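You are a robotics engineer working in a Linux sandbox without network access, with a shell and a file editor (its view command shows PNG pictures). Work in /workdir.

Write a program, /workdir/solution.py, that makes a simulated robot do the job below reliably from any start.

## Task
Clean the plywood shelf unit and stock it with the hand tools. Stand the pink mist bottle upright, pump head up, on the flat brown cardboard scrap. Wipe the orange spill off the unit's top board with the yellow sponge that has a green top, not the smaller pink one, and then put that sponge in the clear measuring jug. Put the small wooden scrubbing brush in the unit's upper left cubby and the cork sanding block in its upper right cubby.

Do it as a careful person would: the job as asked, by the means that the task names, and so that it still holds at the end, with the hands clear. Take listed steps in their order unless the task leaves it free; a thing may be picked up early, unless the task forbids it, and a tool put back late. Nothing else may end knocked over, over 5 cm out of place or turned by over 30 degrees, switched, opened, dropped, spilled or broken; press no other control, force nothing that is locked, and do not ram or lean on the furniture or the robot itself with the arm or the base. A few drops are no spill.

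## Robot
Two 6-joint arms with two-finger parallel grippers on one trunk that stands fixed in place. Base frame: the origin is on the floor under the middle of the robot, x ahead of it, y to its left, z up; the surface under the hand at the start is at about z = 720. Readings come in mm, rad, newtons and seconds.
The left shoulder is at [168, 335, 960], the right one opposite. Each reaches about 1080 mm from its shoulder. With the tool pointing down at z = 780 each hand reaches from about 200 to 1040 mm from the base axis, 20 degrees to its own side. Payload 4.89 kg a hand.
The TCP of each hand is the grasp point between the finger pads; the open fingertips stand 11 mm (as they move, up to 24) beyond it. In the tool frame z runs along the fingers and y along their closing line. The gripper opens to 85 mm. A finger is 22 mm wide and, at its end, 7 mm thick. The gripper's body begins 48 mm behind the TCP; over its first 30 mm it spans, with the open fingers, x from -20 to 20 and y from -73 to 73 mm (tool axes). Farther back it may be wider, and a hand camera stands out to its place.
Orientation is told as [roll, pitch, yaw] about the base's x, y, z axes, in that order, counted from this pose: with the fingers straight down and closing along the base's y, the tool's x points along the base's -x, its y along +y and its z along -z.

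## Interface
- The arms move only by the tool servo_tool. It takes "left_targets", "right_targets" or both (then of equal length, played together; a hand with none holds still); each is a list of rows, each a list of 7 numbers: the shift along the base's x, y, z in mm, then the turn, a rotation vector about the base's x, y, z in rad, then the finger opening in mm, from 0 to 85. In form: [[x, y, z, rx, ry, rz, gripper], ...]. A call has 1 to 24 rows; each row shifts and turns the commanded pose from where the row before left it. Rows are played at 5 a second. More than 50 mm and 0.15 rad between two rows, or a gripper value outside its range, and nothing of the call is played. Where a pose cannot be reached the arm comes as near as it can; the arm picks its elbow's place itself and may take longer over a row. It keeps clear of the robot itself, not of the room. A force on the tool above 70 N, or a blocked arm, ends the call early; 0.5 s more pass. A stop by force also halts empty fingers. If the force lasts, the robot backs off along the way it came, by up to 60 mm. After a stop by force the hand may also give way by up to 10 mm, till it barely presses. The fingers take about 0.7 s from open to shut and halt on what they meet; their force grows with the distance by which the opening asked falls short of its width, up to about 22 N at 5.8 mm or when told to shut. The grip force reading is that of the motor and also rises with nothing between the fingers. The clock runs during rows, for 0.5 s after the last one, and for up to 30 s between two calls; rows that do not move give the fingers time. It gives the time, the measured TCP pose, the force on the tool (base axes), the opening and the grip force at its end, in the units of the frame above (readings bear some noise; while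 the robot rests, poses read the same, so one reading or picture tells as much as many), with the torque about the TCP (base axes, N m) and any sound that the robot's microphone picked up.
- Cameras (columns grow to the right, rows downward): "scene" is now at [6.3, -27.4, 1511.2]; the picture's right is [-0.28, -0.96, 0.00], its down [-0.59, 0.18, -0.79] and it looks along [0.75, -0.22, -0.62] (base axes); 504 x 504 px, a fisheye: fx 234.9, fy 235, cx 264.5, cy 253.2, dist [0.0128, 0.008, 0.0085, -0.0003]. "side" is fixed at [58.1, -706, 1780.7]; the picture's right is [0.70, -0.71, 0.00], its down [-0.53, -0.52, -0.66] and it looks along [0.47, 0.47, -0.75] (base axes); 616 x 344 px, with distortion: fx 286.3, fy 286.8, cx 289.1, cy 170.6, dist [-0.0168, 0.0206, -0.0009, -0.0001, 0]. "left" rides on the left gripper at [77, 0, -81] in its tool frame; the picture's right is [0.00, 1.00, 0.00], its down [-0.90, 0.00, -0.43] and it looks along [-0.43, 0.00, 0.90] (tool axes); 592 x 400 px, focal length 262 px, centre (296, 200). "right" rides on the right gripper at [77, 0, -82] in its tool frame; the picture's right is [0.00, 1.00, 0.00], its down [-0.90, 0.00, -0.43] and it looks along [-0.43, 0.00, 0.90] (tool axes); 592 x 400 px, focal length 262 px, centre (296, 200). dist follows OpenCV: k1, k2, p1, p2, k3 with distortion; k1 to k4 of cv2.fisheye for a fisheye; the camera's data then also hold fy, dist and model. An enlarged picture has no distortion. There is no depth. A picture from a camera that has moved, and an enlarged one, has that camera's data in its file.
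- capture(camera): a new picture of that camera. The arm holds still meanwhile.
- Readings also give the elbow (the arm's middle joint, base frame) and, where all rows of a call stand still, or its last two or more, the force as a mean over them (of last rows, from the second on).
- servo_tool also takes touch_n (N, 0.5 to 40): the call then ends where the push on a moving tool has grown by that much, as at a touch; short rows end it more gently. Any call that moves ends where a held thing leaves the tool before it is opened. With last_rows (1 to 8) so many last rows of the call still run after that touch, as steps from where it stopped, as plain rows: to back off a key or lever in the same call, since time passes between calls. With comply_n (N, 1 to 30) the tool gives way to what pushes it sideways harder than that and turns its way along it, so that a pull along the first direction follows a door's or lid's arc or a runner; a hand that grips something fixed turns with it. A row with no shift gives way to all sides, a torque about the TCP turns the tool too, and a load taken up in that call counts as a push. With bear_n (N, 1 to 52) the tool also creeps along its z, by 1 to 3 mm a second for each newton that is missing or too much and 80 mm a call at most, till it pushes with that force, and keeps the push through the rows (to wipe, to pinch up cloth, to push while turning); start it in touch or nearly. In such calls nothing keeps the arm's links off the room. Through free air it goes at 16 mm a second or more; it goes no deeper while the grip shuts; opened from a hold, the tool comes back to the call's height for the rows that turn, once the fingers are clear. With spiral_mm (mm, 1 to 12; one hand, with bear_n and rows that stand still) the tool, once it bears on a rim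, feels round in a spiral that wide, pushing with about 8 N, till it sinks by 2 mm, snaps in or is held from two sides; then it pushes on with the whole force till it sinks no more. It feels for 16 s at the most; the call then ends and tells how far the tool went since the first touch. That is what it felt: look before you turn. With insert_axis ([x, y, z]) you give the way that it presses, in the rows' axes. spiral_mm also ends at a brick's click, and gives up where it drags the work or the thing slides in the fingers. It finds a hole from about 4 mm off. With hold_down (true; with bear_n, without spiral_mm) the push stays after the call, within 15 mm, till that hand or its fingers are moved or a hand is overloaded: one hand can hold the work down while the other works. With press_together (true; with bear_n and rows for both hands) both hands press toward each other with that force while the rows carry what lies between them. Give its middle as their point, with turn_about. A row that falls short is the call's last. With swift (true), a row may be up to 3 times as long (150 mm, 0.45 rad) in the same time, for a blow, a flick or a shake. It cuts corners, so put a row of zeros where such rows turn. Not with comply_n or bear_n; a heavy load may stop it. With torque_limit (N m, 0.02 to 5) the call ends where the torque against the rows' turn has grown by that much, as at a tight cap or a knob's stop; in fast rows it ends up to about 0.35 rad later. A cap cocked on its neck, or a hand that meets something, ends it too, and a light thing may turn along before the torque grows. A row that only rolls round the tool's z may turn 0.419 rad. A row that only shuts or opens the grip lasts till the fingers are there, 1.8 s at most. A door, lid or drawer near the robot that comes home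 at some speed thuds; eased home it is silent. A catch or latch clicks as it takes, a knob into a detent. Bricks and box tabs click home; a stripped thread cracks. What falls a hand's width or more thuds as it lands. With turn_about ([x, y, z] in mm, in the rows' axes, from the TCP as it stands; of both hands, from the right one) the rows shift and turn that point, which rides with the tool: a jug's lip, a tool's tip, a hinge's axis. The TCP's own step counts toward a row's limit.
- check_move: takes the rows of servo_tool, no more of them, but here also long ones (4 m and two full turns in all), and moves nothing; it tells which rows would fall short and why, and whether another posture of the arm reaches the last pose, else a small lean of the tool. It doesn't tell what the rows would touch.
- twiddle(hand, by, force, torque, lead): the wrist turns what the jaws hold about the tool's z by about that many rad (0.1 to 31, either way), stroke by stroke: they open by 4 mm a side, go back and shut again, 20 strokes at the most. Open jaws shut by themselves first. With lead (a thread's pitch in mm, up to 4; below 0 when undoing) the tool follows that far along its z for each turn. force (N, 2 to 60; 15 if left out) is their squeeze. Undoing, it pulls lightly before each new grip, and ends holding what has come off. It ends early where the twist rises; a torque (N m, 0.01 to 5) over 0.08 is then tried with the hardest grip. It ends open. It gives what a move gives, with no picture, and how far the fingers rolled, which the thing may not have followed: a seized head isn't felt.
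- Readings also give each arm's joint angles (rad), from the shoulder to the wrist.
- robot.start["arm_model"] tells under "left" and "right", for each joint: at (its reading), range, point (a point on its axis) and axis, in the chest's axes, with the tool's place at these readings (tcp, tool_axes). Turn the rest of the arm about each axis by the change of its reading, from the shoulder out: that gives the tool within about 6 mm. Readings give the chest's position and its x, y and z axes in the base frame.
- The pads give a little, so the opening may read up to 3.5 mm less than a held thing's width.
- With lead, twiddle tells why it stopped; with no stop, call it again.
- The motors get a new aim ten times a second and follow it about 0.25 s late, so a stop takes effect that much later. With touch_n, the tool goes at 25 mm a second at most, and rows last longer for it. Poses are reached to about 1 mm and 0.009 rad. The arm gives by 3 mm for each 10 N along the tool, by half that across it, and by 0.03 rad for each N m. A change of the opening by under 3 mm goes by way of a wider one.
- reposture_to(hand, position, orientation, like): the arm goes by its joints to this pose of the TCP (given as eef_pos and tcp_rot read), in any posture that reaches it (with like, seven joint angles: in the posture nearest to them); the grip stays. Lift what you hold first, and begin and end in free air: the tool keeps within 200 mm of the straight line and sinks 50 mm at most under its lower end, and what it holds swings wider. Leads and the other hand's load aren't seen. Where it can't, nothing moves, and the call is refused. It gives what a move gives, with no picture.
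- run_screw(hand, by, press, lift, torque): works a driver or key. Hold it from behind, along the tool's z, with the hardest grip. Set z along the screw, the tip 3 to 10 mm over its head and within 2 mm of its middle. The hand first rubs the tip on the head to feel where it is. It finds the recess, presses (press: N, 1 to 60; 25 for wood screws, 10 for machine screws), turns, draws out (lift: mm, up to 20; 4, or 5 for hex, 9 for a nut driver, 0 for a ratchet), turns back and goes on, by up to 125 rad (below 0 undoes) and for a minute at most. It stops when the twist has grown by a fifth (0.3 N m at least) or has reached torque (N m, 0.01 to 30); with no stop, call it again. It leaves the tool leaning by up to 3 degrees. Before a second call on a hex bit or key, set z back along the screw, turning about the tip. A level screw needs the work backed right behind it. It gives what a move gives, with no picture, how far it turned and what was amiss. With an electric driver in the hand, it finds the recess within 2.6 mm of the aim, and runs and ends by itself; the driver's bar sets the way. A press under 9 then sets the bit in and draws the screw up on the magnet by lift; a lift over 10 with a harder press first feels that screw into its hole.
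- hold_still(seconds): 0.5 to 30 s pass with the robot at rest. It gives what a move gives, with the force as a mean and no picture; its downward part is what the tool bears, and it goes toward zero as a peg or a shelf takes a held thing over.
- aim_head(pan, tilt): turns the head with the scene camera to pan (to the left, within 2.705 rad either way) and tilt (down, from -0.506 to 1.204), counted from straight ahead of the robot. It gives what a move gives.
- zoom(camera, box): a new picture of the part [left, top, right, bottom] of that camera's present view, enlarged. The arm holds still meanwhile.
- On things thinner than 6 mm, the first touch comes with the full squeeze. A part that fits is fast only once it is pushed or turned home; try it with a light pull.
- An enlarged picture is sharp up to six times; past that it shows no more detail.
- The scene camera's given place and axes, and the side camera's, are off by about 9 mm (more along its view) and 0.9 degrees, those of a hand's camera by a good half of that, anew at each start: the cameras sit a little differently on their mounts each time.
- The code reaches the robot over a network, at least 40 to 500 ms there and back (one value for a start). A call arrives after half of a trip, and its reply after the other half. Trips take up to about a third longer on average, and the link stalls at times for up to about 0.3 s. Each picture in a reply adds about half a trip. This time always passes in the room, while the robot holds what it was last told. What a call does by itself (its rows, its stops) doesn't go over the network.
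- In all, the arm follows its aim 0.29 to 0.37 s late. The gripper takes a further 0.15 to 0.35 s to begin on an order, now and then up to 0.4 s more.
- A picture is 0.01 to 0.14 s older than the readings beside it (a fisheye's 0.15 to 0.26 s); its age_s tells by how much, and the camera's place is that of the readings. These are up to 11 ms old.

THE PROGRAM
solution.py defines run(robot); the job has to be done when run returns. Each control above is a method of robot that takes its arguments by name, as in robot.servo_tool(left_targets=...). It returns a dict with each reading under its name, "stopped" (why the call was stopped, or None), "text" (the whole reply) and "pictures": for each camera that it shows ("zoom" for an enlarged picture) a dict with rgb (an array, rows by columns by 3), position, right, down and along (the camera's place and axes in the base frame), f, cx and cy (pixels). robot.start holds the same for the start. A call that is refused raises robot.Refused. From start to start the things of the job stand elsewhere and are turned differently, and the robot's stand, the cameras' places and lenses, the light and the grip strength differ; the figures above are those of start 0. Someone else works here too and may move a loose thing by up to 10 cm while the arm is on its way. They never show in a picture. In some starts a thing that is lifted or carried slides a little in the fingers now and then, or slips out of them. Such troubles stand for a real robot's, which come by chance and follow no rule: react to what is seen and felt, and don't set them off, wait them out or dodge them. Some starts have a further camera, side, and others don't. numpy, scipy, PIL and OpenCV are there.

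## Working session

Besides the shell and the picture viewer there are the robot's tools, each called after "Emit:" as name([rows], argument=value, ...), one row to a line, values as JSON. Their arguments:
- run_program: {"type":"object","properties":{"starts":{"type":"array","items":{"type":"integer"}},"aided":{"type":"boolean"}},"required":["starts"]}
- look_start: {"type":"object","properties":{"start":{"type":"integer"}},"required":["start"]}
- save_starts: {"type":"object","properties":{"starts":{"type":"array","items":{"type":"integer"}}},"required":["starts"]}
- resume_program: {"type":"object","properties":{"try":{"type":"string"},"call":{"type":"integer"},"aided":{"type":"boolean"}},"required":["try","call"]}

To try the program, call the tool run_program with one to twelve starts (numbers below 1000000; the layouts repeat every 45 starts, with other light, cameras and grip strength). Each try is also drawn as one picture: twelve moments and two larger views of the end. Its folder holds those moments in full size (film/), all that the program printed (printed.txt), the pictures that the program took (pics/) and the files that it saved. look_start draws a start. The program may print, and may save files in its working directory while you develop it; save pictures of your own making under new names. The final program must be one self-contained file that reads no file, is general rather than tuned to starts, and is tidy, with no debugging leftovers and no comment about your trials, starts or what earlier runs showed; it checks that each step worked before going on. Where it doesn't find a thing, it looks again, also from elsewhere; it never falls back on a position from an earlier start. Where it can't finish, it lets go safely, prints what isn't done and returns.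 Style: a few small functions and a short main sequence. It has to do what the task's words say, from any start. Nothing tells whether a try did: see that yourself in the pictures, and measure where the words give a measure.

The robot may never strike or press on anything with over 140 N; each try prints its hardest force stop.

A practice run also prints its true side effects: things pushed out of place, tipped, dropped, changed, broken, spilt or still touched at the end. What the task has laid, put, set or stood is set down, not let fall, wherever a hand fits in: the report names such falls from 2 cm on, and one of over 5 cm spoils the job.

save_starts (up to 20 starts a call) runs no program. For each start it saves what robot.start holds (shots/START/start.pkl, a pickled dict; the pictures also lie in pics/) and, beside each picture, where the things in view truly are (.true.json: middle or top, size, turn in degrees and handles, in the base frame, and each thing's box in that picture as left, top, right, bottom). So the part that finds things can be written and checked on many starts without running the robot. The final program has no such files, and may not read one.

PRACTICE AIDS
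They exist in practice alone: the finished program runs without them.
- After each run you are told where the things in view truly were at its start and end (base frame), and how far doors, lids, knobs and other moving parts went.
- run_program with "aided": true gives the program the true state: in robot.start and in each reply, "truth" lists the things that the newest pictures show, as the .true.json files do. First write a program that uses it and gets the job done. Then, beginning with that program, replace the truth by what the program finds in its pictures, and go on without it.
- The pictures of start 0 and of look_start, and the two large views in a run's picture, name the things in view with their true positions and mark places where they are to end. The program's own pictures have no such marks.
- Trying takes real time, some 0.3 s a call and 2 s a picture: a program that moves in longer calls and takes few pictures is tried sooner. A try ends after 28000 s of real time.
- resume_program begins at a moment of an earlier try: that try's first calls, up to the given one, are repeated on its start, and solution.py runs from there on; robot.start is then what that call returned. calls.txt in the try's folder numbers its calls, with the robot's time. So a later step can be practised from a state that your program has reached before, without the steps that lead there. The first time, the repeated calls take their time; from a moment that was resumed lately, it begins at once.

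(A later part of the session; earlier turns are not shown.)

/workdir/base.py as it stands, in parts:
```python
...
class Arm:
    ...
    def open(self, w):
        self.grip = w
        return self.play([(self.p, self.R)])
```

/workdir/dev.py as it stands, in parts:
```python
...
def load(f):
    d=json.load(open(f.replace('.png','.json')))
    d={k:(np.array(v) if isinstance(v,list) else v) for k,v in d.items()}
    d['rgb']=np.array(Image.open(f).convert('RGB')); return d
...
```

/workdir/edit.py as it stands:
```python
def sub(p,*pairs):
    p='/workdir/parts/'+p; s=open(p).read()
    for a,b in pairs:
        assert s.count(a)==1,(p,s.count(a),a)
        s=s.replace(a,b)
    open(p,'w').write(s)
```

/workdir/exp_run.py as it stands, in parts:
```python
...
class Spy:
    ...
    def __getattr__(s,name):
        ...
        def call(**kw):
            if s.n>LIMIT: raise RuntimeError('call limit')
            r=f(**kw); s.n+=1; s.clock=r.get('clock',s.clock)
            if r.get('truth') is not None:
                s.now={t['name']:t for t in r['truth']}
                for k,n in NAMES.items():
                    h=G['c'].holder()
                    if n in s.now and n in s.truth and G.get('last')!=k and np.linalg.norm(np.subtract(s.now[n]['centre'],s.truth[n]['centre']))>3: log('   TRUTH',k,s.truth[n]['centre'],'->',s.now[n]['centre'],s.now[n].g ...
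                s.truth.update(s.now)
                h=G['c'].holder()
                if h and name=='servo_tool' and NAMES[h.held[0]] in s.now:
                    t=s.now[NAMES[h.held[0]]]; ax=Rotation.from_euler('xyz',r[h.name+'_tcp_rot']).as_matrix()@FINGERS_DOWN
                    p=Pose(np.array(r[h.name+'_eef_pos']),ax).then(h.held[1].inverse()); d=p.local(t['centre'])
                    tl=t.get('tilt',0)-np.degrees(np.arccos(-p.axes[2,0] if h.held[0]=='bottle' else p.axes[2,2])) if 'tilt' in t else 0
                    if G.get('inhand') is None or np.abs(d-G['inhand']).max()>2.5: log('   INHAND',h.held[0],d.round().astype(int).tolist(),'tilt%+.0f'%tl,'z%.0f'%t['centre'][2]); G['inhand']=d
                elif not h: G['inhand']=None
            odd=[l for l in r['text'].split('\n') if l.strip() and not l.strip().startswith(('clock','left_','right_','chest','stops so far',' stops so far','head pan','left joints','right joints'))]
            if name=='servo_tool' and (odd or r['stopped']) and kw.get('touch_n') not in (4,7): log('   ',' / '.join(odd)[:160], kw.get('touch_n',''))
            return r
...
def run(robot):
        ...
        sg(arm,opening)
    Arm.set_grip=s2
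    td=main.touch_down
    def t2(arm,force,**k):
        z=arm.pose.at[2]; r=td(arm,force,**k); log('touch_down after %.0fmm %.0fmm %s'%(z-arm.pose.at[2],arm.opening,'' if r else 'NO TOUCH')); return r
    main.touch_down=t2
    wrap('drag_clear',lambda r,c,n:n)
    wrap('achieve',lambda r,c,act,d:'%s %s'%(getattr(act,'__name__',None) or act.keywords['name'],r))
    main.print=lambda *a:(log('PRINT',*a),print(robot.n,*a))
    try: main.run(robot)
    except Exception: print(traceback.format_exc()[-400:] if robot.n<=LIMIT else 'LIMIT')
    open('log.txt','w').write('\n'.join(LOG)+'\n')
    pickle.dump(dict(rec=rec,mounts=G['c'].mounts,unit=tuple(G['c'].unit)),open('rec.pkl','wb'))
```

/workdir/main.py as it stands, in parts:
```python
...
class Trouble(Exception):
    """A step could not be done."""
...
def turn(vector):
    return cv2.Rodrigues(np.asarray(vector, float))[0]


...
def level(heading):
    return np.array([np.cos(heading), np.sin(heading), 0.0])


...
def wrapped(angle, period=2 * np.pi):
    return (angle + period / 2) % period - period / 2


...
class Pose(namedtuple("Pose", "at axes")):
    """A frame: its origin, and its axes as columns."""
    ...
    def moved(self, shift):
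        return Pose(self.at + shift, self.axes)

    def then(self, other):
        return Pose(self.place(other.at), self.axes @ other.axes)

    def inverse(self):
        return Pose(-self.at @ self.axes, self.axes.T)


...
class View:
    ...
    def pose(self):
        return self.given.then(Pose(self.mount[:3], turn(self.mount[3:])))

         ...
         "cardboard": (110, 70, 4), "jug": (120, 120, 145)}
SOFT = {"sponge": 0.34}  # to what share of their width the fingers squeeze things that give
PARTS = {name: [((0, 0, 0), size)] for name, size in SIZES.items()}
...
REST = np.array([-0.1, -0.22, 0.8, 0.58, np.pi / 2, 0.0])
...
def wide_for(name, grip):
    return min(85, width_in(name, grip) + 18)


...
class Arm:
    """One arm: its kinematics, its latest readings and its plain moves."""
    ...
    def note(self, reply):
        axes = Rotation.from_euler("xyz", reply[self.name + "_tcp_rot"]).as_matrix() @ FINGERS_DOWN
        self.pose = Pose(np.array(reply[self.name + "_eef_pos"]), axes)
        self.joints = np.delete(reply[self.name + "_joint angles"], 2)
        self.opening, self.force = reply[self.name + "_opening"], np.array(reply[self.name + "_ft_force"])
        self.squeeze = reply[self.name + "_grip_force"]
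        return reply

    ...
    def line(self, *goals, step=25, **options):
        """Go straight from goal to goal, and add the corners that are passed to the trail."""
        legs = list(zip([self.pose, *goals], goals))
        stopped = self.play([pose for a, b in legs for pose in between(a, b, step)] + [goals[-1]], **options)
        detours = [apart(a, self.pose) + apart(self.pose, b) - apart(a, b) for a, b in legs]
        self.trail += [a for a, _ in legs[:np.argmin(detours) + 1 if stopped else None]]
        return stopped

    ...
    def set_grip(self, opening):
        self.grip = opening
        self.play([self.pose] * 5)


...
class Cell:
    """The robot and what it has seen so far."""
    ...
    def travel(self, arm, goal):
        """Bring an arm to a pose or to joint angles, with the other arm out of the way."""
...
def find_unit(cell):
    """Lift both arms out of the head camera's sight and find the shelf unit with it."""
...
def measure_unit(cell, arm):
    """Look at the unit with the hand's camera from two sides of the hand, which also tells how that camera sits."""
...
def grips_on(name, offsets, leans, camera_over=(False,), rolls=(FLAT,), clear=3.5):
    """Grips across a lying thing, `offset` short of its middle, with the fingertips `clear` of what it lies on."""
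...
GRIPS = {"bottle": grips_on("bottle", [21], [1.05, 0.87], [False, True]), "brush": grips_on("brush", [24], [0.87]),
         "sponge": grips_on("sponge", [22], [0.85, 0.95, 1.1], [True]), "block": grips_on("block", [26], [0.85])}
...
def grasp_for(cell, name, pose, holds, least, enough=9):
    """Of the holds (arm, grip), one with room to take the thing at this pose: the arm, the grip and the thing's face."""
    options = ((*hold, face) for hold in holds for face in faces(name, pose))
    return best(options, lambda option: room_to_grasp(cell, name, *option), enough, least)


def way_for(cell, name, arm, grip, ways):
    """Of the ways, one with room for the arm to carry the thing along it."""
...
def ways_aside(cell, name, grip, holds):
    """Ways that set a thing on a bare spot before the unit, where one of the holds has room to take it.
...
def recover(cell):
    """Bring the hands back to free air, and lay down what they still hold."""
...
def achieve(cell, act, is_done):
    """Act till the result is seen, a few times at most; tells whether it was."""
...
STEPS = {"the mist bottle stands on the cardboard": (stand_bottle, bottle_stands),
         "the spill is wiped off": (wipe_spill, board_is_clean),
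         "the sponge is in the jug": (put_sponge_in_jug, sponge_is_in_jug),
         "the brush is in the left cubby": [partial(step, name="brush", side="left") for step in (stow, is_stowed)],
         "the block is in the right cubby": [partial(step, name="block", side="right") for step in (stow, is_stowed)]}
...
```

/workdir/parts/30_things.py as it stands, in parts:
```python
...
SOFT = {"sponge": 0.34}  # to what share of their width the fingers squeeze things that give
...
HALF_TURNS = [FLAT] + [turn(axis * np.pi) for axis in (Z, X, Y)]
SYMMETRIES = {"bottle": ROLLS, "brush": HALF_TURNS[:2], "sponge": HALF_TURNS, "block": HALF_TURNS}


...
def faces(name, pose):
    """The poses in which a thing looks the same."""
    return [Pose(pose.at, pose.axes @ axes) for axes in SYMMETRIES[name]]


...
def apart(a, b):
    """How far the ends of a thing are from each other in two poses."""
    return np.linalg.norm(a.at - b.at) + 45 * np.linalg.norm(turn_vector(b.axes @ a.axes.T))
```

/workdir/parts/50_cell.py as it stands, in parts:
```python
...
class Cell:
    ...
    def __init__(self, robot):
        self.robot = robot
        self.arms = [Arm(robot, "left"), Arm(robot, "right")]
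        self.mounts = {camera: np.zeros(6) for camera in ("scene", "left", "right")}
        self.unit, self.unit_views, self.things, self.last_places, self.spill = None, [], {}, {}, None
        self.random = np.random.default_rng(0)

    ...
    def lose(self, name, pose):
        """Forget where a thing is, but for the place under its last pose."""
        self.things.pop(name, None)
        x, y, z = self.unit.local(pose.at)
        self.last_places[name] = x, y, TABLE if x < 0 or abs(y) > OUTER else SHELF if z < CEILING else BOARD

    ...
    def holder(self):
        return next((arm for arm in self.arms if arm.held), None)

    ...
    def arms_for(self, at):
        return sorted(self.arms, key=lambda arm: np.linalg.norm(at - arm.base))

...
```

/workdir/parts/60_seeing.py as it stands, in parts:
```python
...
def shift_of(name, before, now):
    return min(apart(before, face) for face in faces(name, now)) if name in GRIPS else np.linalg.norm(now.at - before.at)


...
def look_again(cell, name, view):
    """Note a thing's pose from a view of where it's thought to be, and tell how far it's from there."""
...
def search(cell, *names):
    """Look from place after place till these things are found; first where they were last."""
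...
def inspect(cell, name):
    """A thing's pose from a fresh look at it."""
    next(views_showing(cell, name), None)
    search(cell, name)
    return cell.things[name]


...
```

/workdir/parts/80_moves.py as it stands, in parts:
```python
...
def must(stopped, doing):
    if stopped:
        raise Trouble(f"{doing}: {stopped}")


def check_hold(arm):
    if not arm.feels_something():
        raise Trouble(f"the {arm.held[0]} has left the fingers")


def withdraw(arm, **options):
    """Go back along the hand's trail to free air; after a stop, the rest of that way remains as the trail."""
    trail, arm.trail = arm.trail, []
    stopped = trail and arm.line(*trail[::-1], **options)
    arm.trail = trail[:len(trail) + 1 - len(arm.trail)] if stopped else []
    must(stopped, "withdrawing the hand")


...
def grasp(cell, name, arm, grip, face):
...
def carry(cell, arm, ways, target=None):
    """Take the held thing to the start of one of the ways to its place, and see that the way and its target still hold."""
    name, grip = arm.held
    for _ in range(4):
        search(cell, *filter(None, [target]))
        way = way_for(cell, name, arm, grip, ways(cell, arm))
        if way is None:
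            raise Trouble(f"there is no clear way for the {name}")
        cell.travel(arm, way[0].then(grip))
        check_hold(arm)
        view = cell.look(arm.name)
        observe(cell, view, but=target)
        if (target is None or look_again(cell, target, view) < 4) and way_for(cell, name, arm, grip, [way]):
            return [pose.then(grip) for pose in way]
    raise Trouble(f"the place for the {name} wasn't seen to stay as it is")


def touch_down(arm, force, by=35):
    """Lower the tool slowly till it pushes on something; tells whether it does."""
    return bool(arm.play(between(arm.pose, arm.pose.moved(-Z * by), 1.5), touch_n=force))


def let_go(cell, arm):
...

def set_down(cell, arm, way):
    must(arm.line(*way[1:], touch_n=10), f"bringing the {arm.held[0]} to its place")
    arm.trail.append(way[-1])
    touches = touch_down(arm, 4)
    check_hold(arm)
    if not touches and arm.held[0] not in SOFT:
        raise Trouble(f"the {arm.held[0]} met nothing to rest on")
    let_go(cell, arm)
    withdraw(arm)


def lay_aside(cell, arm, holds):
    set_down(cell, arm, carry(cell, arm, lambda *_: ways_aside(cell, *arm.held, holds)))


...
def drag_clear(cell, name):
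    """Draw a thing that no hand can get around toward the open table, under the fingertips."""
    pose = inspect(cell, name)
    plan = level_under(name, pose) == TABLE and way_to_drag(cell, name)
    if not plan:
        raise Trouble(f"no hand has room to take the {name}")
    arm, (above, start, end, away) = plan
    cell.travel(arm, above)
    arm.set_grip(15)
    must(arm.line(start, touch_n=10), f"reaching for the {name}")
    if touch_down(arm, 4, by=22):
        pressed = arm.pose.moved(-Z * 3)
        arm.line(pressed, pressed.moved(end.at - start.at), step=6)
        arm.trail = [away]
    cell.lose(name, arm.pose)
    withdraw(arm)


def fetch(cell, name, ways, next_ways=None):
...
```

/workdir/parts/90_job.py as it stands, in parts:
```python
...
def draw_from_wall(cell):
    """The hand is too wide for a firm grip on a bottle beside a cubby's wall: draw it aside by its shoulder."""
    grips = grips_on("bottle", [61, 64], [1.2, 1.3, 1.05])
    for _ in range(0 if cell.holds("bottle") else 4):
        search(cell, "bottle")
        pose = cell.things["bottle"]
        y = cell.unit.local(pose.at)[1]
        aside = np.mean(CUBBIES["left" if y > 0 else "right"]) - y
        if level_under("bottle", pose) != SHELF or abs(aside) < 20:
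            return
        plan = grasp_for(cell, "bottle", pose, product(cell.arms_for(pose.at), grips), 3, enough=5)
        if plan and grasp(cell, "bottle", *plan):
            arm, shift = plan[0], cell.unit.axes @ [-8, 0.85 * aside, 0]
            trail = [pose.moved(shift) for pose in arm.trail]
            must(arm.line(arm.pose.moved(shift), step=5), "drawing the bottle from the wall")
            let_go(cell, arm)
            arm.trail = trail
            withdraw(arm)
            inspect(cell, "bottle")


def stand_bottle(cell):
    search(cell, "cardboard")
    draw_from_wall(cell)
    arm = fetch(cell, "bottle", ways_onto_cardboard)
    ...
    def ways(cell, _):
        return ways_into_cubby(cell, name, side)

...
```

View /tmp/m.png

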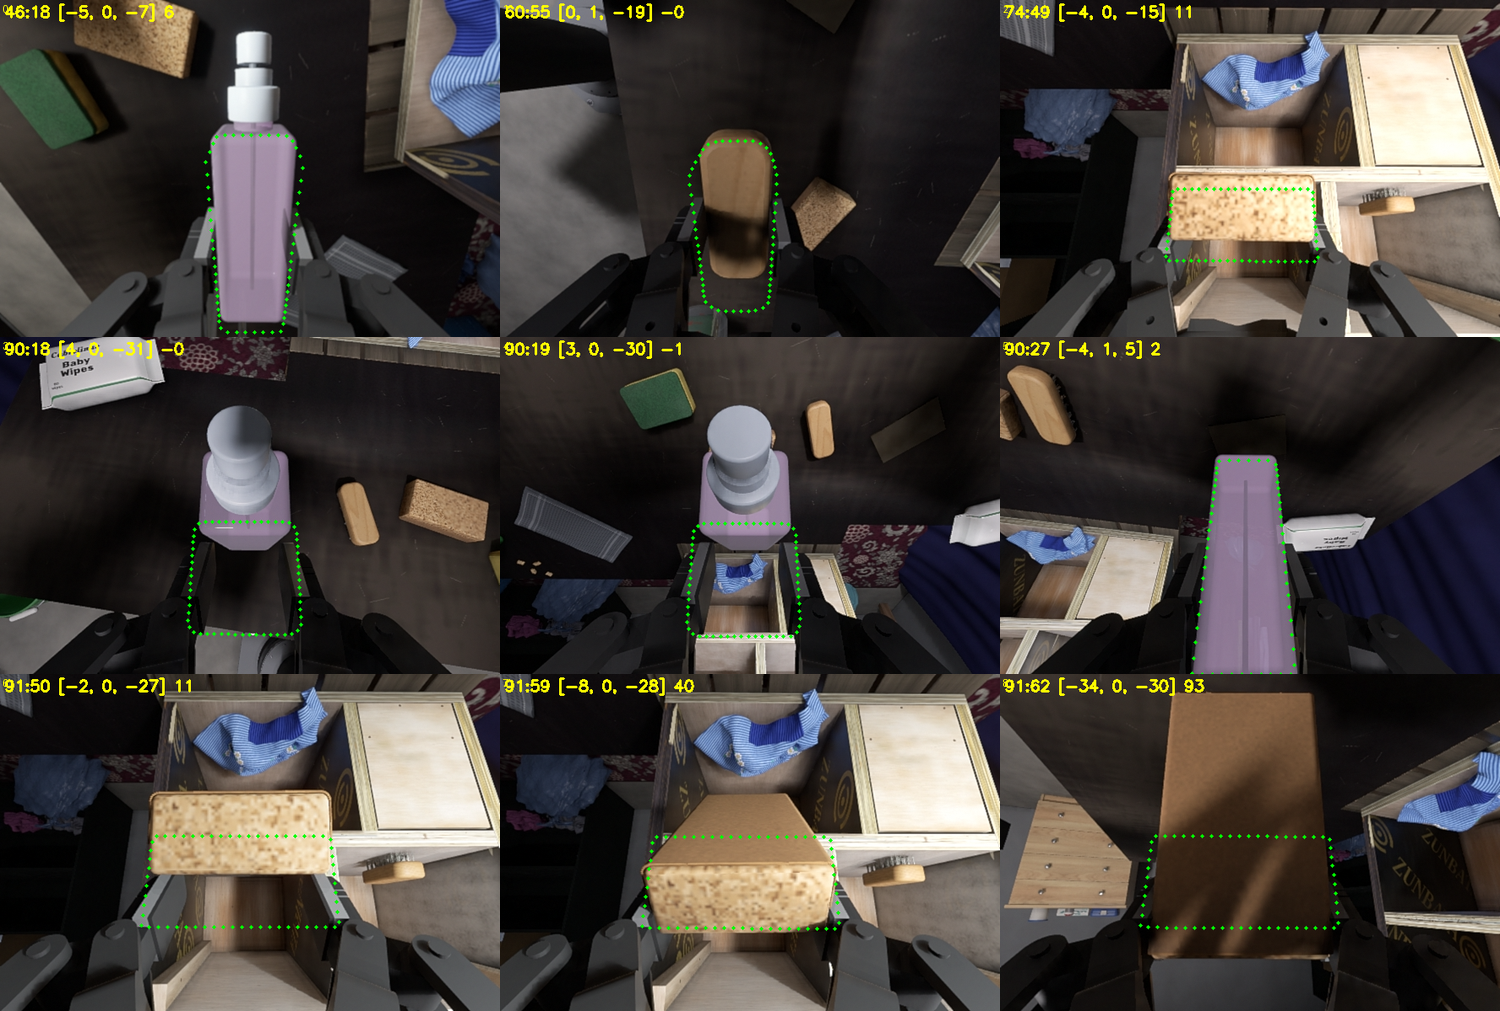

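```bash
cd /workdir && grep -E "TRUTH (cardboard|jug|bottle)" runs/02[1-9]_*/log.txt | cut -c6-140; echo; for d in runs/02[1289]_*; do echo -n "$(basename $d | cut -c1-3,10-):$(grep -c -E 'PRINT.*(left the tool|left the fingers)' $d/log.txt) "; done; echo; grep -E "TRUTH (brush|block|sponge)" runs/02[1289]_*/log.txt | grep -v -E "sponge.*, 7[67]..0\] None" | cut -c6-140 | head -40
```

```text
029_start90/log.txt:109 217s    TRUTH cardboard [494.0, 247.0, 722.0] -> [483.0, 312.0, 722.0] 0

02147:0 02149:0 02151:0 02153:0 02246:2 02247:0 02248:0 02250:0 02252:1 02254:0 02255:2 02257:2 02848:0 02860:5 02862:0 02863:0 02864:2 02865:0 02866:0 02867:0 02960:1 02968:6 02969:0 02970:1 02971:2 02972:0 02973:2 02974:1 02990:3 02991:4 02992:0 02993:0 
021_start51/log.txt:149 415s    TRUTH brush [456.0, 108.0, 737.0] -> [523.0, 173.0, 737.0] 0
021_start51/log.txt:150 418s    TRUTH brush [523.0, 173.0, 737.0] -> [516.0, 180.0, 738.0] 1
021_start51/log.txt:151 421s    TRUTH brush [516.0, 180.0, 738.0] -> [517.0, 177.0, 737.0] 0
022_start47/log.txt: 97 208s    TRUTH sponge [563.0, -127.0, 736.0] -> [562.0, -124.0, 736.0] None
022_start47/log.txt:164 396s    TRUTH block [415.0, -26.0, 735.0] -> [414.0, -23.0, 735.0] 0
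022_start48/log.txt:288 762s    TRUTH sponge [542.0, -293.0, 736.0] -> [541.0, -296.0, 736.0] None
022_start52/log.txt:124 259s    TRUTH sponge [459.0, 256.0, 736.0] -> [458.0, 260.0, 736.0] None
022_start54/log.txt: 96 230s    TRUTH sponge [439.0, -322.0, 736.0] -> [437.0, -325.0, 736.0] None
022_start57/log.txt: 97 213s    TRUTH sponge [433.0, -268.0, 736.0] -> [431.0, -264.0, 736.0] None
028_start63/log.txt: 97 228s    TRUTH sponge [476.0, -15.0, 736.0] -> [474.0, -12.0, 736.0] None
028_start65/log.txt: 91 195s    TRUTH sponge [713.0, 227.0, 736.0] -> [714.0, 224.0, 736.0] None
028_start65/log.txt:151 361s    TRUTH block [556.0, 289.0, 735.0] -> [537.0, 383.0, 735.0] 0
028_start67/log.txt: 94 229s    TRUTH sponge [514.0, 183.0, 736.0] -> [515.0, 179.0, 736.0] None
029_start68/log.txt:149 345s    TRUTH brush [500.0, 211.0, 737.0] -> [529.0, 163.0, 737.0] 0
029_start68/log.txt:151 347s    TRUTH brush [529.0, 163.0, 737.0] -> [538.0, 165.0, 737.0] 0
029_start68/log.txt:168 387s    TRUTH block [660.0, 95.0, 735.0] -> [668.0, 93.0, 735.0] 0
029_start69/log.txt: 97 222s    TRUTH sponge [559.0, -135.0, 736.0] -> [558.0, -132.0, 736.0] None
029_start69/log.txt:139 348s    TRUTH brush [350.0, 155.0, 737.0] -> [352.0, 158.0, 737.0] 0
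029_start71/log.txt:110 243s    TRUTH sponge [619.0, -241.0, 736.0] -> [620.0, -245.0, 736.0] None
029_start73/log.txt: 91 223s    TRUTH sponge [547.0, 399.0, 736.0] -> [550.0, 401.0, 736.0] None
029_start90/log.txt:109 217s    TRUTH brush [483.0, 81.0, 737.0] -> [488.0, 55.0, 737.0] 0
029_start92/log.txt: 97 217s    TRUTH sponge [563.0, -127.0, 736.0] -> [561.0, -124.0, 736.0] None
029_start92/log.txt:137 340s    TRUTH brush [620.0, 92.0, 737.0] -> [633.0, 174.0, 737.0] 0
```

```bash
cd /workdir && cat > /tmp/e.py <<'EOF'
from edit import sub
sub('80_moves.py',
('''    """Take the held thing to the start of one of the ways to its place, and see that the way and its target still hold."""
    name, grip = arm.held
    for _ in range(4):
        search(cell, *filter(None, [target]))
        way = way_for(cell, name, arm, grip, ways(cell, arm))
''','''    """Take the held thing to the start of one of the ways to its place, and see that the way and its target still hold.

    A target that doesn't show from there is sought from elsewhere.
    """
    name, grip = arm.held
    for _ in range(4):
        unchecked = target in cell.things
        search(cell, *filter(None, [target]))
        way = way_for(cell, name, arm, grip, ways(cell, arm))
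'''),
('''        if (target is None or look_again(cell, target, view) < 4) and way_for(cell, name, arm, grip, [way]):
''','''        if not (unchecked and look_again(cell, target, view) > 4) and way_for(cell, name, arm, grip, [way]):
'''),
('''def set_down(cell, arm, way):
    must(arm.line(*way[1:], touch_n=10), f"bringing the {arm.held[0]} to its place")
    arm.trail.append(way[-1])
    touches = touch_down(arm, 4)
    check_hold(arm)
    if not touches and arm.held[0] not in SOFT:
        raise Trouble(f"the {arm.held[0]} met nothing to rest on")
    let_go(cell, arm)
    withdraw(arm)


def lay_aside(cell, arm, holds):
    set_down(cell, arm, carry(cell, arm, lambda *_: ways_aside(cell, *arm.held, holds)))
''','''def set_down(cell, arm, way, leeway=10):
    """Lower the held thing along a way and let go. One that has slid in the fingers lands early, within `leeway`."""
    name, touches = arm.held[0], arm.line(*way[1:], touch_n=10)
    if np.linalg.norm((way[-1].at - arm.pose.at)[:2]) > leeway:
        raise Trouble(f"the {name} was stopped short of its place")
    if not touches:
        arm.trail.append(way[-1])
        touches = touch_down(arm, 4)
    check_hold(arm)
    if not touches and name not in SOFT:
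        raise Trouble(f"the {name} met nothing to rest on")
    let_go(cell, arm)
    withdraw(arm)


def lay_aside(cell, arm, holds):
    set_down(cell, arm, carry(cell, arm, lambda *_: ways_aside(cell, *arm.held, holds)), leeway=80)


def slide(cell, name, holds, goal):
    """Grasp a thing, if one of the holds has room to, and slide it to another pose on its level."""
    plan = grasp_for(cell, name, cell.things[name], holds, 3, enough=5)
    if plan and grasp(cell, name, *plan):
        arm, grip, face = plan
        end = min(faces(name, goal), key=partial(apart, face)).then(grip)
        trail = [end.then(arm.pose.inverse()).then(pose) for pose in arm.trail]
        must(arm.line(end, step=5), f"sliding the {name}")
        let_go(cell, arm)
        arm.trail = trail
        withdraw(arm)
        inspect(cell, name)
'''),
('''            cell.lose(name, arm.pose)
            arm.set_grip(wide_for(name, grip))
''','''            cell.lose(name, arm.pose)
            cell.before_fall = cell.things | cell.before_fall
            arm.set_grip(wide_for(name, grip))
'''))
sub('50_cell.py',
('''        self.unit, self.unit_views, self.things, self.last_places, self.spill = None, [], {}, {}, None
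''','''        self.unit, self.unit_views, self.spill = None, [], None
        self.things, self.last_places, self.before_fall = {}, {}, {}
'''))
sub('30_things.py',
('''SYMMETRIES = {"bottle": ROLLS, "brush": HALF_TURNS[:2], "sponge": HALF_TURNS, "block": HALF_TURNS}
''','''SYMMETRIES = {"bottle": ROLLS, "brush": HALF_TURNS[:2], "cardboard": HALF_TURNS[:2],
              "sponge": HALF_TURNS, "block": HALF_TURNS}
'''))
sub('60_seeing.py',
('''    return min(apart(before, face) for face in faces(name, now)) if name in GRIPS else np.linalg.norm(now.at - before.at)
''','''    return np.linalg.norm(now.at - before.at) if name == "jug" else min(apart(before, face) for face in faces(name, now))
'''))
sub('90_job.py',
('''        plan = grasp_for(cell, "bottle", pose, product(cell.arms_for(pose.at), grips), 3, enough=5)
        if plan and grasp(cell, "bottle", *plan):
            arm, shift = plan[0], cell.unit.axes @ [-8, 0.85 * aside, 0]
            trail = [pose.moved(shift) for pose in arm.trail]
            must(arm.line(arm.pose.moved(shift), step=5), "drawing the bottle from the wall")
            let_go(cell, arm)
            arm.trail = trail
            withdraw(arm)
            inspect(cell, "bottle")


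def stand_bottle(cell):
    search(cell, "cardboard")
''','''        slide(cell, "bottle", product(cell.arms_for(pose.at), grips), pose.moved(cell.unit.axes @ [-8, 0.85 * aside, 0]))


def put_cardboard_back(cell):
    """If something that fell from the fingers has knocked the cardboard away, slide it back."""
    home, grips = cell.before_fall.pop("cardboard", None), grips_on("cardboard", [0, 25], [0], [False, True], clear=1)
    for _ in range(3 if home and not cell.holder() else 0):
        search(cell, "cardboard")
        if shift_of("cardboard", home, cell.things["cardboard"]) < 18:
            return
        slide(cell, "cardboard", product(cell.arms_for(home.at), grips), home)


def stand_bottle(cell):
    put_cardboard_back(cell)
    search(cell, "cardboard")
'''))
EOF
PYTHONPATH=. python /tmp/e.py; ./build.sh; cat exp_drag.py; python --version
```

```text
import sys,pickle; sys.path.insert(0,'/workdir')
from main import *
def run(robot):
    r=pickle.load(open('/workdir/runs/025_start61/rec.pkl','rb'))
    cell=Cell(robot); cell.unit=Pose(*r['unit']); cell.mounts.update(r['mounts'])
    cell.things={k:Pose(*p) for k,p in r['rec'][-1]['things'].items()}; cell.things['block']=Pose.flat(735,534,735,np.radians(156))
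    for name,extra in (('block',0),('block',3),('block',1.5),('block',5)):
        pose=inspect(cell,name); arm,(above,start,end,away)=way_to_drag(cell,name)
        cell.travel(arm,above); arm.set_grip(15); arm.line(start,touch_n=10)
        s=arm.play(between(start,start.moved(-Z*22),1.5),touch_n=4); z=arm.pose.at[2]; F=[arm.force.round(1).tolist()]
        p=arm.pose.moved(-Z*extra)
        arm.note(robot.servo_tool(**{arm.name+'_targets':[[0,0,-extra,0,0,0,15],[0,0,0,0,0,0,15]]})); F.append(arm.force.round(1).tolist())
        for k in range(2):
            d=(end.at-start.at)/12
            arm.note(robot.servo_tool(**{arm.name+'_targets':[[*map(float,d),0,0,0,15]]*5})); F.append(arm.force.round(1).tolist())
        arm.trail=[away]; withdraw(arm); now=inspect(cell,name)
        print(extra,'lean%.0f'%np.degrees(np.arccos(-start.axes[2,2])),'down%.1f'%(start.at[2]-z),(end.at-start.at).round(),(now.at-pose.at).round(),F)
Python 3.13.15
```

```bash
cd /workdir && cat > exp_card.py <<'EOF'
"""slides the cardboard away and back"""
import sys; sys.path.insert(0,'/workdir')
import main
from main import *
def run(robot):
    cell=Cell(robot); find_unit(cell)
    for arm in cell.arms: measure_unit(cell,arm)
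    search(cell,'cardboard'); home=cell.things['cardboard']
    g=main.grasp
    def g2(c,n,arm,*a):
        try: return g(c,n,arm,*a)
        finally: print('grasp',arm.name,round(arm.opening,1),round(arm.squeeze),arm.force.round(),arm.pose.at.round(1))
    main.grasp=g2
    away=Pose(home.at+cell.unit.axes@[0,60,0],turn(Z*0.7)@home.axes)
    for goal in (away,home):
        cell.before_fall={'cardboard':goal}
        try: put_cardboard_back(cell)
        except Trouble as t: print(t); recover(cell)
        p=inspect(cell,'cardboard'); print((p.at-goal.at).round(),round(np.degrees(wrapped(p.heading-goal.heading,np.pi))))
    for arm in cell.arms: cell.travel(arm,REST)
EOF
cp exp_card.py solution.py
```

```text
(no output)
```

Emit:
run_program(starts=[94,95,96], aided=true)

```text
start 94: the program crashed; ended at 92 s after 40 calls; force stops 0; side effects: sponge was laid on the spill, not wiped over it; picture: runs/030_start94/film.png
truly, at the start (base frame, mm): mist bottle middle [919.0, -734.0, 966.0], turned -136.0 degrees; cardboard scrap middle [675.0, -432.0, 722.0], turned 148.0 degrees; sponge middle [269.0, -745.0, 736.0]; measuring jug middle [57.0, -820.0, 792.0], turned -119.0 degrees; small scrubbing brush middle [566.0, -538.0, 737.0], turned -174.0 degrees; upper left cubby top [939.0, -815.0, 949.0], turned -135.0 degrees; sanding block middle [381.0, -461.0, 735.0], turned -142.0 degrees; upper right cubby top [795.0, -959.0, 949.0], turned -135.0 degrees
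truly, at the end (base frame, mm): mist bottle middle [919.0, -734.0, 966.0], turned -136.0 degrees; cardboard scrap middle [676.0, -430.0, 722.0], turned 148.0 degrees; sponge middle [269.0, -745.0, 736.0]; measuring jug middle [57.0, -820.0, 792.0], turned -119.0 degrees; small scrubbing brush middle [566.0, -538.0, 737.0], turned -174.0 degrees; upper left cubby top [939.0, -815.0, 949.0], turned -135.0 degrees; sanding block middle [381.0, -461.0, 735.0], turned -142.0 degrees; upper right cubby top [795.0, -959.0, 949.0], turned -135.0 degrees; mist button middle [863.0, -674.0, 966.0], slid to -0.0 (shut 0.0, open 5.0); pump head middle [910.0, -724.0, 966.0], turned -136.0 degrees; pack of baby wipes middle [1049.0, -271.0, 746.0], turned -111.0 degrees
truly, parts that move: mist button slides from 0 (shut) to 5 (open) mm: -0 at the start, -0 to -0 on the way, -0 at the end; plywood drawer slides from 0 (shut) to 190 (open) mm: 0 at the start, 0 to 0 on the way, 0 at the end
grasp right 85.2 0 [-0.  1.  0.] [ 676.4 -430.   748. ]
the fingers didn't close on the cardboard as planned
Traceback (most recent call last):
  File "solution.py", line 19, in run
    p=inspect(cell,'cardboard'); print((p.at-goal.at).round(),round(np.degrees(wrapped(p.heading-goal.heading,np.pi))))
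  File "/workdir/main.py", line 947, in inspect
    next(views_showing(cell, name), None)
    ~~~~^^^^^^^^^^^^^^^^^^^^^^^^^^^^^^^^^
  File "/workdir/main.py", line 938, in views_showing
    known = cell.things[name]
            ~~~~~~~~~~~^^^^^^
KeyError: 'cardboard'

start 95: the program ran to its end; ended at 156 s after 72 calls; force stops 0; side effects: sponge was laid on the spill, not wiped over it; picture: runs/030_start95/film.png
truly, at the start (base frame, mm): mist bottle middle [592.0, 1061.0, 966.0], turned -46.0 degrees; cardboard scrap middle [22.0, 887.0, 722.0], turned 69.0 degrees; sponge middle [423.0, 644.0, 736.0]; measuring jug middle [677.0, 225.0, 792.0], turned 79.0 degrees; small scrubbing brush middle [343.0, 573.0, 737.0], turned 141.0 degrees; upper left cubby top [673.0, 1080.0, 949.0], turned -45.0 degrees; sanding block middle [492.0, 538.0, 735.0], turned -117.0 degrees; upper right cubby top [817.0, 936.0, 949.0], turned -45.0 degrees
truly, at the end (base frame, mm): mist bottle middle [592.0, 1061.0, 966.0], turned -46.0 degrees; cardboard scrap middle [21.0, 886.0, 722.0], turned 69.0 degrees; sponge middle [423.0, 644.0, 736.0]; measuring jug middle [677.0, 225.0, 792.0], turned 79.0 degrees; small scrubbing brush middle [343.0, 573.0, 737.0], turned 141.0 degrees; upper left cubby top [673.0, 1080.0, 949.0], turned -45.0 degrees; sanding block middle [492.0, 538.0, 735.0], turned -117.0 degrees; upper right cubby top [817.0, 936.0, 949.0], turned -45.0 degrees
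truly, parts that move: mist button slides from 0 (shut) to 5 (open) mm: -0 at the start, -0 to -0 on the way, -0 at the end
grasp left 70.1 40 [ 0. -1.  3.] [ 21.6 888.2 736.5]
[ 0. -1.  0.] 0
grasp left 70.0 41 [ 0. -1. -0.] [-21.  928.8 737.5]
[-0. -1.  0.] 0

start 96: the program crashed; ended at 93 s after 42 calls; force stops 0; side effects: sponge was laid on the spill, not wiped over it; picture: runs/030_start96/film.png
truly, at the start (base frame, mm): mist bottle middle [919.0, 181.0, 966.0], turned -91.0 degrees; cardboard scrap middle [484.0, 461.0, 722.0], turned -89.0 degrees; sponge middle [383.0, -179.0, 736.0]; measuring jug middle [560.0, -135.0, 792.0], turned -87.0 degrees; small scrubbing brush middle [456.0, 108.0, 737.0], turned 54.0 degrees; upper left cubby top [990.0, 137.0, 949.0], turned -90.0 degrees; sanding block middle [337.0, 17.0, 735.0], turned -13.0 degrees; upper right cubby top [990.0, -66.0, 949.0], turned -90.0 degrees
truly, at the end (base frame, mm): mist bottle middle [919.0, 181.0, 966.0], turned -91.0 degrees; cardboard scrap middle [484.0, 461.0, 722.0], turned -89.0 degrees; sponge middle [383.0, -179.0, 736.0]; measuring jug middle [560.0, -135.0, 792.0], turned -87.0 degrees; small scrubbing brush middle [456.0, 108.0, 737.0], turned 54.0 degrees; upper left cubby top [990.0, 137.0, 949.0], turned -90.0 degrees; sanding block middle [337.0, 17.0, 735.0], turned -13.0 degrees; upper right cubby top [990.0, -66.0, 949.0], turned -90.0 degrees; pack of baby wipes middle [684.0, 600.0, 746.0], turned -66.0 degrees; mist button middle [837.0, 183.0, 966.0], slid to -0.0 (shut 0.0, open 5.0)
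truly, parts that move: mist button slides from 0 (shut) to 5 (open) mm: -0 at the start, -0 to -0 on the way, -0 at the end
grasp left 85.4 0 [-0. -0. -0.] [484.8 461.8 747.9]
the fingers didn't close on the cardboard as planned
Traceback (most recent call last):
  File "solution.py", line 19, in run
    p=inspect(cell,'cardboard'); print((p.at-goal.at).round(),round(np.degrees(wrapped(p.heading-goal.heading,np.pi))))
  File "/workdir/main.py", line 947, in inspect
    next(views_showing(cell, name), None)
    ~~~~^^^^^^^^^^^^^^^^^^^^^^^^^^^^^^^^^
  File "/workdir/main.py", line 938, in views_showing
    known = cell.things[name]
            ~~~~~~~~~~~^^^^^^
KeyError: 'cardboard'
```

```bash
cd /workdir && tail -12 runs/030_start96/calls.txt; cat > solution.py <<'EOF'
import sys; sys.path.insert(0,'/workdir')
from main import *
def run(robot):
    arm=Arm(robot,'left'); print(arm.pose.at,arm.opening,arm.force)
    for g in (78,72,68,64,55,85):
        r=arm.note(robot.servo_tool(left_targets=[[0,0,0,0,0,0,g]]*4)); print(g,arm.pose.at,arm.opening,arm.squeeze,arm.force,r['stopped'])
    r=arm.note(robot.servo_tool(left_targets=[[0,0,0,0,0,0,0]]*5)); print(arm.pose.at,arm.opening,arm.squeeze,arm.force,r['text'][-300:])
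    r=arm.note(robot.servo_tool(left_targets=[[0,0,0,0,0,0,85]]*5)); print(arm.pose.at,arm.opening,arm.squeeze,arm.force)
EOF
```

```text
31 56.3 s check_move
32 60.1 s servo_tool
33 61.8 s servo_tool
34 62.0 s capture
35 66.5 s servo_tool
36 66.6 s capture
37 72.0 s servo_tool
38 78.6 s servo_tool
39 82.4 s servo_tool
40 83.8 s servo_tool
41 91.8 s servo_tool
42 93.2 s servo_tool
```

Emit:
resume_program(try="030_start96", call=37, aided=true)

```text
start 96: the program ran to its end; ended at 90 s after 8 calls; force stops 1, the hardest at 70 N; side effects: sponge was laid on the spill, not wiped over it; picture: runs/031_start96/film.png
truly, at the start (base frame, mm): mist bottle middle [919.0, 181.0, 966.0], turned -91.0 degrees; cardboard scrap middle [484.0, 461.0, 722.0], turned -89.0 degrees; sponge middle [383.0, -179.0, 736.0]; measuring jug middle [560.0, -135.0, 792.0], turned -87.0 degrees; small scrubbing brush middle [456.0, 108.0, 737.0], turned 54.0 degrees; upper left cubby top [990.0, 137.0, 949.0], turned -90.0 degrees; sanding block middle [337.0, 17.0, 735.0], turned -13.0 degrees; upper right cubby top [990.0, -66.0, 949.0], turned -90.0 degrees
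truly, at the end (base frame, mm): mist bottle middle [919.0, 181.0, 966.0], turned -91.0 degrees; cardboard scrap middle [481.0, 461.0, 722.0], turned -89.0 degrees; sponge middle [383.0, -179.0, 736.0]; measuring jug middle [560.0, -135.0, 792.0], turned -87.0 degrees; small scrubbing brush middle [456.0, 108.0, 737.0], turned 54.0 degrees; upper left cubby top [990.0, 137.0, 949.0], turned -90.0 degrees; sanding block middle [337.0, 17.0, 735.0], turned -13.0 degrees; upper right cubby top [990.0, -66.0, 949.0], turned -90.0 degrees; pack of baby wipes middle [684.0, 600.0, 746.0], turned -66.0 degrees
truly, parts that move: mist button slides from 0 (shut) to 5 (open) mm: -0 at the start, -0 to -0 on the way, -0 at the end
[483.3 461.5 738.7] 85.4 [0.  0.8 0.3]
78 [483.3 461.4 738.7] 78.5 0.1 [ 0.2 -1.  -0.9] None
72 [483.3 461.4 738.7] 72.5 0.1 [-0.5  1.   0.4] None
68 [483.9 461.5 739.9] 68.3 1.0 [-0.1 -0.5  4.5] None
64 [483.9 461.5 743. ] 64.1 0.0 [ 0.5 -0.6  0.2] stopped in row 4 (left hand): the held thing left the tool; the commanded pose is now the measured one
55 [483.7 461.5 744. ] 54.8 0.0 [ 0.2 -0.1  2. ] None
85 [483.9 461.8 743. ] 84.9 0.2 [ 0.2 -0.4  0.2] None
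[483.9 461.2 747.9] 0.0 16.3 [-0.7  0.6  1.5] ]
chest axes: [[1.0, 0.0, 0.0], [0.0, 1.0, 0.0001], [0.0, -0.0001, 1.0]]
head pan, tilt: [0.003, 0.602]
stops so far: 1, the hardest at 70 N
stopped in row 1 (left hand): the force on the tool passed its limit at 70 N (the readings are from after the stop); the commanded pose is now the measured one
[483.9 461.2 747.9] 85.4 0.1 [-0.3  0.5  0.7]
```

```bash
cd /workdir && cat > /tmp/e.py <<'EOF'
from edit import sub
sub('30_things.py',('SOFT = {"sponge": 0.34}','SOFT = {"sponge": 0.34, "cardboard": 0.88}'))
sub('90_job.py',('[False, True], clear=1)','[False, True], clear=-2.5)'))
EOF
PYTHONPATH=. python /tmp/e.py; ./build.sh; sed -i "s/        p=inspect(cell,'cardboard')/        search(cell,'cardboard'); p=inspect(cell,'cardboard')/" exp_card.py; cp exp_card.py solution.py; python -c "
from main import *
print(grips_on('cardboard', [0, 25], [0], [False, True], clear=-2.5)[0].at)"
```

```text
[ 0.          0.         14.13487194]
```

Emit:
run_program(starts=[94,96,97,98], aided=true)

```text
start 94: the program ran to its end; ended at 145 s after 68 calls; force stops 0; side effects: sponge was laid on the spill, not wiped over it; picture: runs/032_start94/film.png
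truly, at the start (base frame, mm): mist bottle middle [919.0, -734.0, 966.0], turned -136.0 degrees; cardboard scrap middle [675.0, -432.0, 722.0], turned 148.0 degrees; sponge middle [269.0, -745.0, 736.0]; measuring jug middle [57.0, -820.0, 792.0], turned -119.0 degrees; small scrubbing brush middle [566.0, -538.0, 737.0], turned -174.0 degrees; upper left cubby top [939.0, -815.0, 949.0], turned -135.0 degrees; sanding block middle [381.0, -461.0, 735.0], turned -142.0 degrees; upper right cubby top [795.0, -959.0, 949.0], turned -135.0 degrees
truly, at the end (base frame, mm): mist bottle middle [919.0, -734.0, 966.0], turned -136.0 degrees; cardboard scrap middle [674.0, -432.0, 722.0], turned 148.0 degrees; sponge middle [269.0, -745.0, 736.0]; measuring jug middle [57.0, -820.0, 792.0], turned -119.0 degrees; small scrubbing brush middle [566.0, -538.0, 737.0], turned -174.0 degrees; upper left cubby top [939.0, -815.0, 949.0], turned -135.0 degrees; sanding block middle [381.0, -461.0, 735.0], turned -142.0 degrees; upper right cubby top [795.0, -959.0, 949.0], turned -135.0 degrees
truly, parts that move: mist button slides from 0 (shut) to 5 (open) mm: -0 at the start, -0 to -0 on the way, -0 at the end; plywood drawer slides from 0 (shut) to 190 (open) mm: 0 at the start, 0 to 0 on the way, 0 at the end
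grasp right 70.1 20 [-1. -0. -1.] [ 676.3 -431.7  737.8]
[-1.  0.  0.] 0
grasp right 69.9 20 [-1. -1.  0.] [ 715.7 -386.3  736.7]
[-1. -0.  0.] 0

start 96: the program ran to its end; ended at 148 s after 70 calls; force stops 0; side effects: sponge was laid on the spill, not wiped over it; picture: runs/032_start96/film.png
truly, at the start (base frame, mm): mist bottle middle [919.0, 181.0, 966.0], turned -91.0 degrees; cardboard scrap middle [484.0, 461.0, 722.0], turned -89.0 degrees; sponge middle [383.0, -179.0, 736.0]; measuring jug middle [560.0, -135.0, 792.0], turned -87.0 degrees; small scrubbing brush middle [456.0, 108.0, 737.0], turned 54.0 degrees; upper left cubby top [990.0, 137.0, 949.0], turned -90.0 degrees; sanding block middle [337.0, 17.0, 735.0], turned -13.0 degrees; upper right cubby top [990.0, -66.0, 949.0], turned -90.0 degrees
truly, at the end (base frame, mm): mist bottle middle [919.0, 181.0, 966.0], turned -91.0 degrees; cardboard scrap middle [486.0, 464.0, 722.0], turned -89.0 degrees; sponge middle [383.0, -179.0, 736.0]; measuring jug middle [560.0, -135.0, 792.0], turned -87.0 degrees; small scrubbing brush middle [456.0, 108.0, 737.0], turned 54.0 degrees; upper left cubby top [990.0, 137.0, 949.0], turned -90.0 degrees; sanding block middle [337.0, 17.0, 735.0], turned -13.0 degrees; upper right cubby top [990.0, -66.0, 949.0], turned -90.0 degrees
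truly, parts that move: mist button slides from 0 (shut) to 5 (open) mm: -0 at the start, -0 to -0 on the way, -0 at the end
grasp left 70.1 25 [-1.  1.  0.] [485.2 460.9 738. ]
[-0.  1.  0.] 0
grasp left 70.1 26 [-1.  0.  7.] [486.6 527.  736.4]
[0. 0. 0.] 0

start 97: the program ran to its end; ended at 148 s after 71 calls; force stops 0; side effects: sponge was laid on the spill, not wiped over it; picture: runs/032_start97/film.png
truly, at the start (base frame, mm): mist bottle middle [769.0, 631.0, 966.0], turned -91.0 degrees; cardboard scrap middle [285.0, 911.0, 722.0], turned 161.0 degrees; sponge middle [459.0, 256.0, 736.0]; measuring jug middle [258.0, 52.0, 792.0], turned 32.0 degrees; small scrubbing brush middle [375.0, 629.0, 737.0], turned -1.0 degrees; upper left cubby top [840.0, 587.0, 949.0], turned -90.0 degrees; sanding block middle [453.0, 439.0, 735.0], turned -31.0 degrees; upper right cubby top [840.0, 384.0, 949.0], turned -90.0 degrees
truly, at the end (base frame, mm): mist bottle middle [769.0, 631.0, 966.0], turned -91.0 degrees; cardboard scrap middle [284.0, 912.0, 722.0], turned 161.0 degrees; sponge middle [459.0, 256.0, 736.0]; measuring jug middle [258.0, 52.0, 792.0], turned 32.0 degrees; small scrubbing brush middle [375.0, 629.0, 737.0], turned -1.0 degrees; upper left cubby top [840.0, 587.0, 949.0], turned -90.0 degrees; sanding block middle [453.0, 439.0, 735.0], turned -31.0 degrees; upper right cubby top [840.0, 384.0, 949.0], turned -90.0 degrees
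truly, parts that move: mist button slides from 0 (shut) to 5 (open) mm: -0 at the start, -0 to -0 on the way, -0 at the end
grasp left 70.2 43 [ 0. -1.  3.] [285.3 911.5 736.8]
[1. 2. 0.] 1
grasp left 69.5 43 [-0.  0.  0.] [284.3 972.6 736.9]
[0. 0. 0.] 0

start 98: the program ran to its end; ended at 150 s after 72 calls; force stops 0; side effects: sponge was laid on the spill, not wiped over it; picture: runs/032_start98/film.png
truly, at the start (base frame, mm): mist bottle middle [919.0, 131.0, 966.0], turned -91.0 degrees; cardboard scrap middle [466.0, 412.0, 722.0], turned -146.0 degrees; sponge middle [505.0, -237.0, 736.0]; measuring jug middle [450.0, -456.0, 792.0], turned -49.0 degrees; small scrubbing brush middle [487.0, 59.0, 737.0], turned -136.0 degrees; upper left cubby top [990.0, 87.0, 949.0], turned -90.0 degrees; sanding block middle [428.0, -64.0, 735.0], turned -109.0 degrees; upper right cubby top [990.0, -116.0, 949.0], turned -90.0 degrees
truly, at the end (base frame, mm): mist bottle middle [919.0, 131.0, 966.0], turned -91.0 degrees; cardboard scrap middle [465.0, 412.0, 722.0], turned -146.0 degrees; sponge middle [505.0, -237.0, 736.0]; measuring jug middle [450.0, -456.0, 792.0], turned -49.0 degrees; small scrubbing brush middle [487.0, 59.0, 737.0], turned -136.0 degrees; upper left cubby top [990.0, 87.0, 949.0], turned -90.0 degrees; sanding block middle [428.0, -64.0, 735.0], turned -109.0 degrees; upper right cubby top [990.0, -116.0, 949.0], turned -90.0 degrees
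truly, parts that move: mist button slides from 0 (shut) to 5 (open) mm: -0 at the start, -0 to -0 on the way, -0 at the end
grasp left 69.9 28 [-0.  0.  0.] [467.4 411.5 737.2]
[-1. -1.  0.] 0
grasp left 69.8 28 [ 0. -0.  0.] [463.  471.5 736.7]
[-0.  0.  0.] 0
```

```bash
cd /workdir && sed -n 284,292p runs/029_start91/calls.txt; cat > exp_res.py <<'EOF'
"""resume with the state that a recorded run had at one of its pictures"""
import sys,pickle; sys.path.insert(0,'/workdir')
import main
from main import *
RUN,IDX,GOAL='029_start91',59,4
def run(robot):
    r=pickle.load(open(f'/workdir/runs/{RUN}/rec.pkl','rb')); x=r['rec'][IDX]
    cell=Cell(robot); cell.unit=Pose(*r['unit']); cell.mounts.update(r['mounts'])
    cell.things={k:Pose(*p) for k,p in x['things'].items()}
    if x['held']:
        arm=cell.arms[x['cam']=='right']; name=x['held'][0]
        arm.held=name,min(GRIPS[name],key=lambda g:apart(g,Pose(*x['held'][1]))); arm.grip=0
    print(achieve(cell,*list(STEPS.values())[GOAL]))
    for arm in cell.arms: cell.travel(arm,REST)
EOF
cp exp_res.py solution.py; python - <<'EOF'
import pickle
d=pickle.load(open('/workdir/runs/029_start91/rec.pkl','rb')); print(d['rec'][59]['n'])
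EOF
```

```text
284 668.3 s capture
285 670.4 s servo_tool
286 674.3 s servo_tool
287 675.1 s check_move
288 678.2 s servo_tool
289 678.2 s capture
290 682.6 s servo_tool
291 683.9 s servo_tool
292 687.9 s servo_tool
289
```

Emit:
resume_program(try="029_start91", call=289, aided=true)

```text
start 91: the program ran to its end; ended at 776 s after 40 calls; force stops 0; side effects: none; picture: runs/033_start91/film.png
truly, at the start (base frame, mm): mist bottle middle [969.0, 131.0, 966.0], turned -91.0 degrees; cardboard scrap middle [622.0, 178.0, 722.0], turned -178.0 degrees; sponge middle [498.0, -72.0, 736.0]; measuring jug middle [571.0, -405.0, 792.0], turned -6.0 degrees; small scrubbing brush middle [499.0, 105.0, 737.0], turned -64.0 degrees; upper left cubby top [1040.0, 87.0, 949.0], turned -90.0 degrees; sanding block middle [619.0, -22.0, 735.0], turned 152.0 degrees; upper right cubby top [1040.0, -116.0, 949.0], turned -90.0 degrees
truly, at the end (base frame, mm): mist bottle middle [622.0, 178.0, 778.0], turned 67.0 degrees; cardboard scrap middle [622.0, 178.0, 722.0], turned -177.0 degrees; sponge middle [549.0, -403.0, 771.0]; measuring jug middle [571.0, -405.0, 792.0], turned -6.0 degrees; small scrubbing brush middle [961.0, 87.0, 966.0], turned -180.0 degrees; sanding block middle [970.0, -117.0, 964.0], turned -180.0 degrees; upper right cubby top [1040.0, -116.0, 949.0], turned -90.0 degrees
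truly, parts that move: mist button slides from 0 (shut) to 5 (open) mm: -0 at the start, -0 to -0 on the way, -0 at the end; plywood drawer slides from 0 (shut) to 190 (open) mm: 0 at the start, 0 to 0 on the way, 0 at the end; spray cleaner trigger turns from 0 (shut) to 20 (open) degrees: -0 at the start, -0 to -0 on the way, -0 at the end
Trouble: the block was stopped short of its place
True
```

```bash
cd /workdir
sed -i "s/np.arccos(-p.axes\[2,0\] if h.held\[0\]=='bottle' else p.axes\[2,2\])/np.arccos(np.clip(-p.axes[2,0] if h.held[0]=='bottle' else p.axes[2,2],-1,1))/; s/main.print=lambda \*a:(log('PRINT',\*a),print(robot.n,\*a))/main.print=lambda *a:(log('PRINT',*a),None if 'left the' in str(a) else print(robot.n,' '.join(map(str,a))[:110]))/" exp_run.py; cp exp_run.py solution.py
```

```text
(no output)
```

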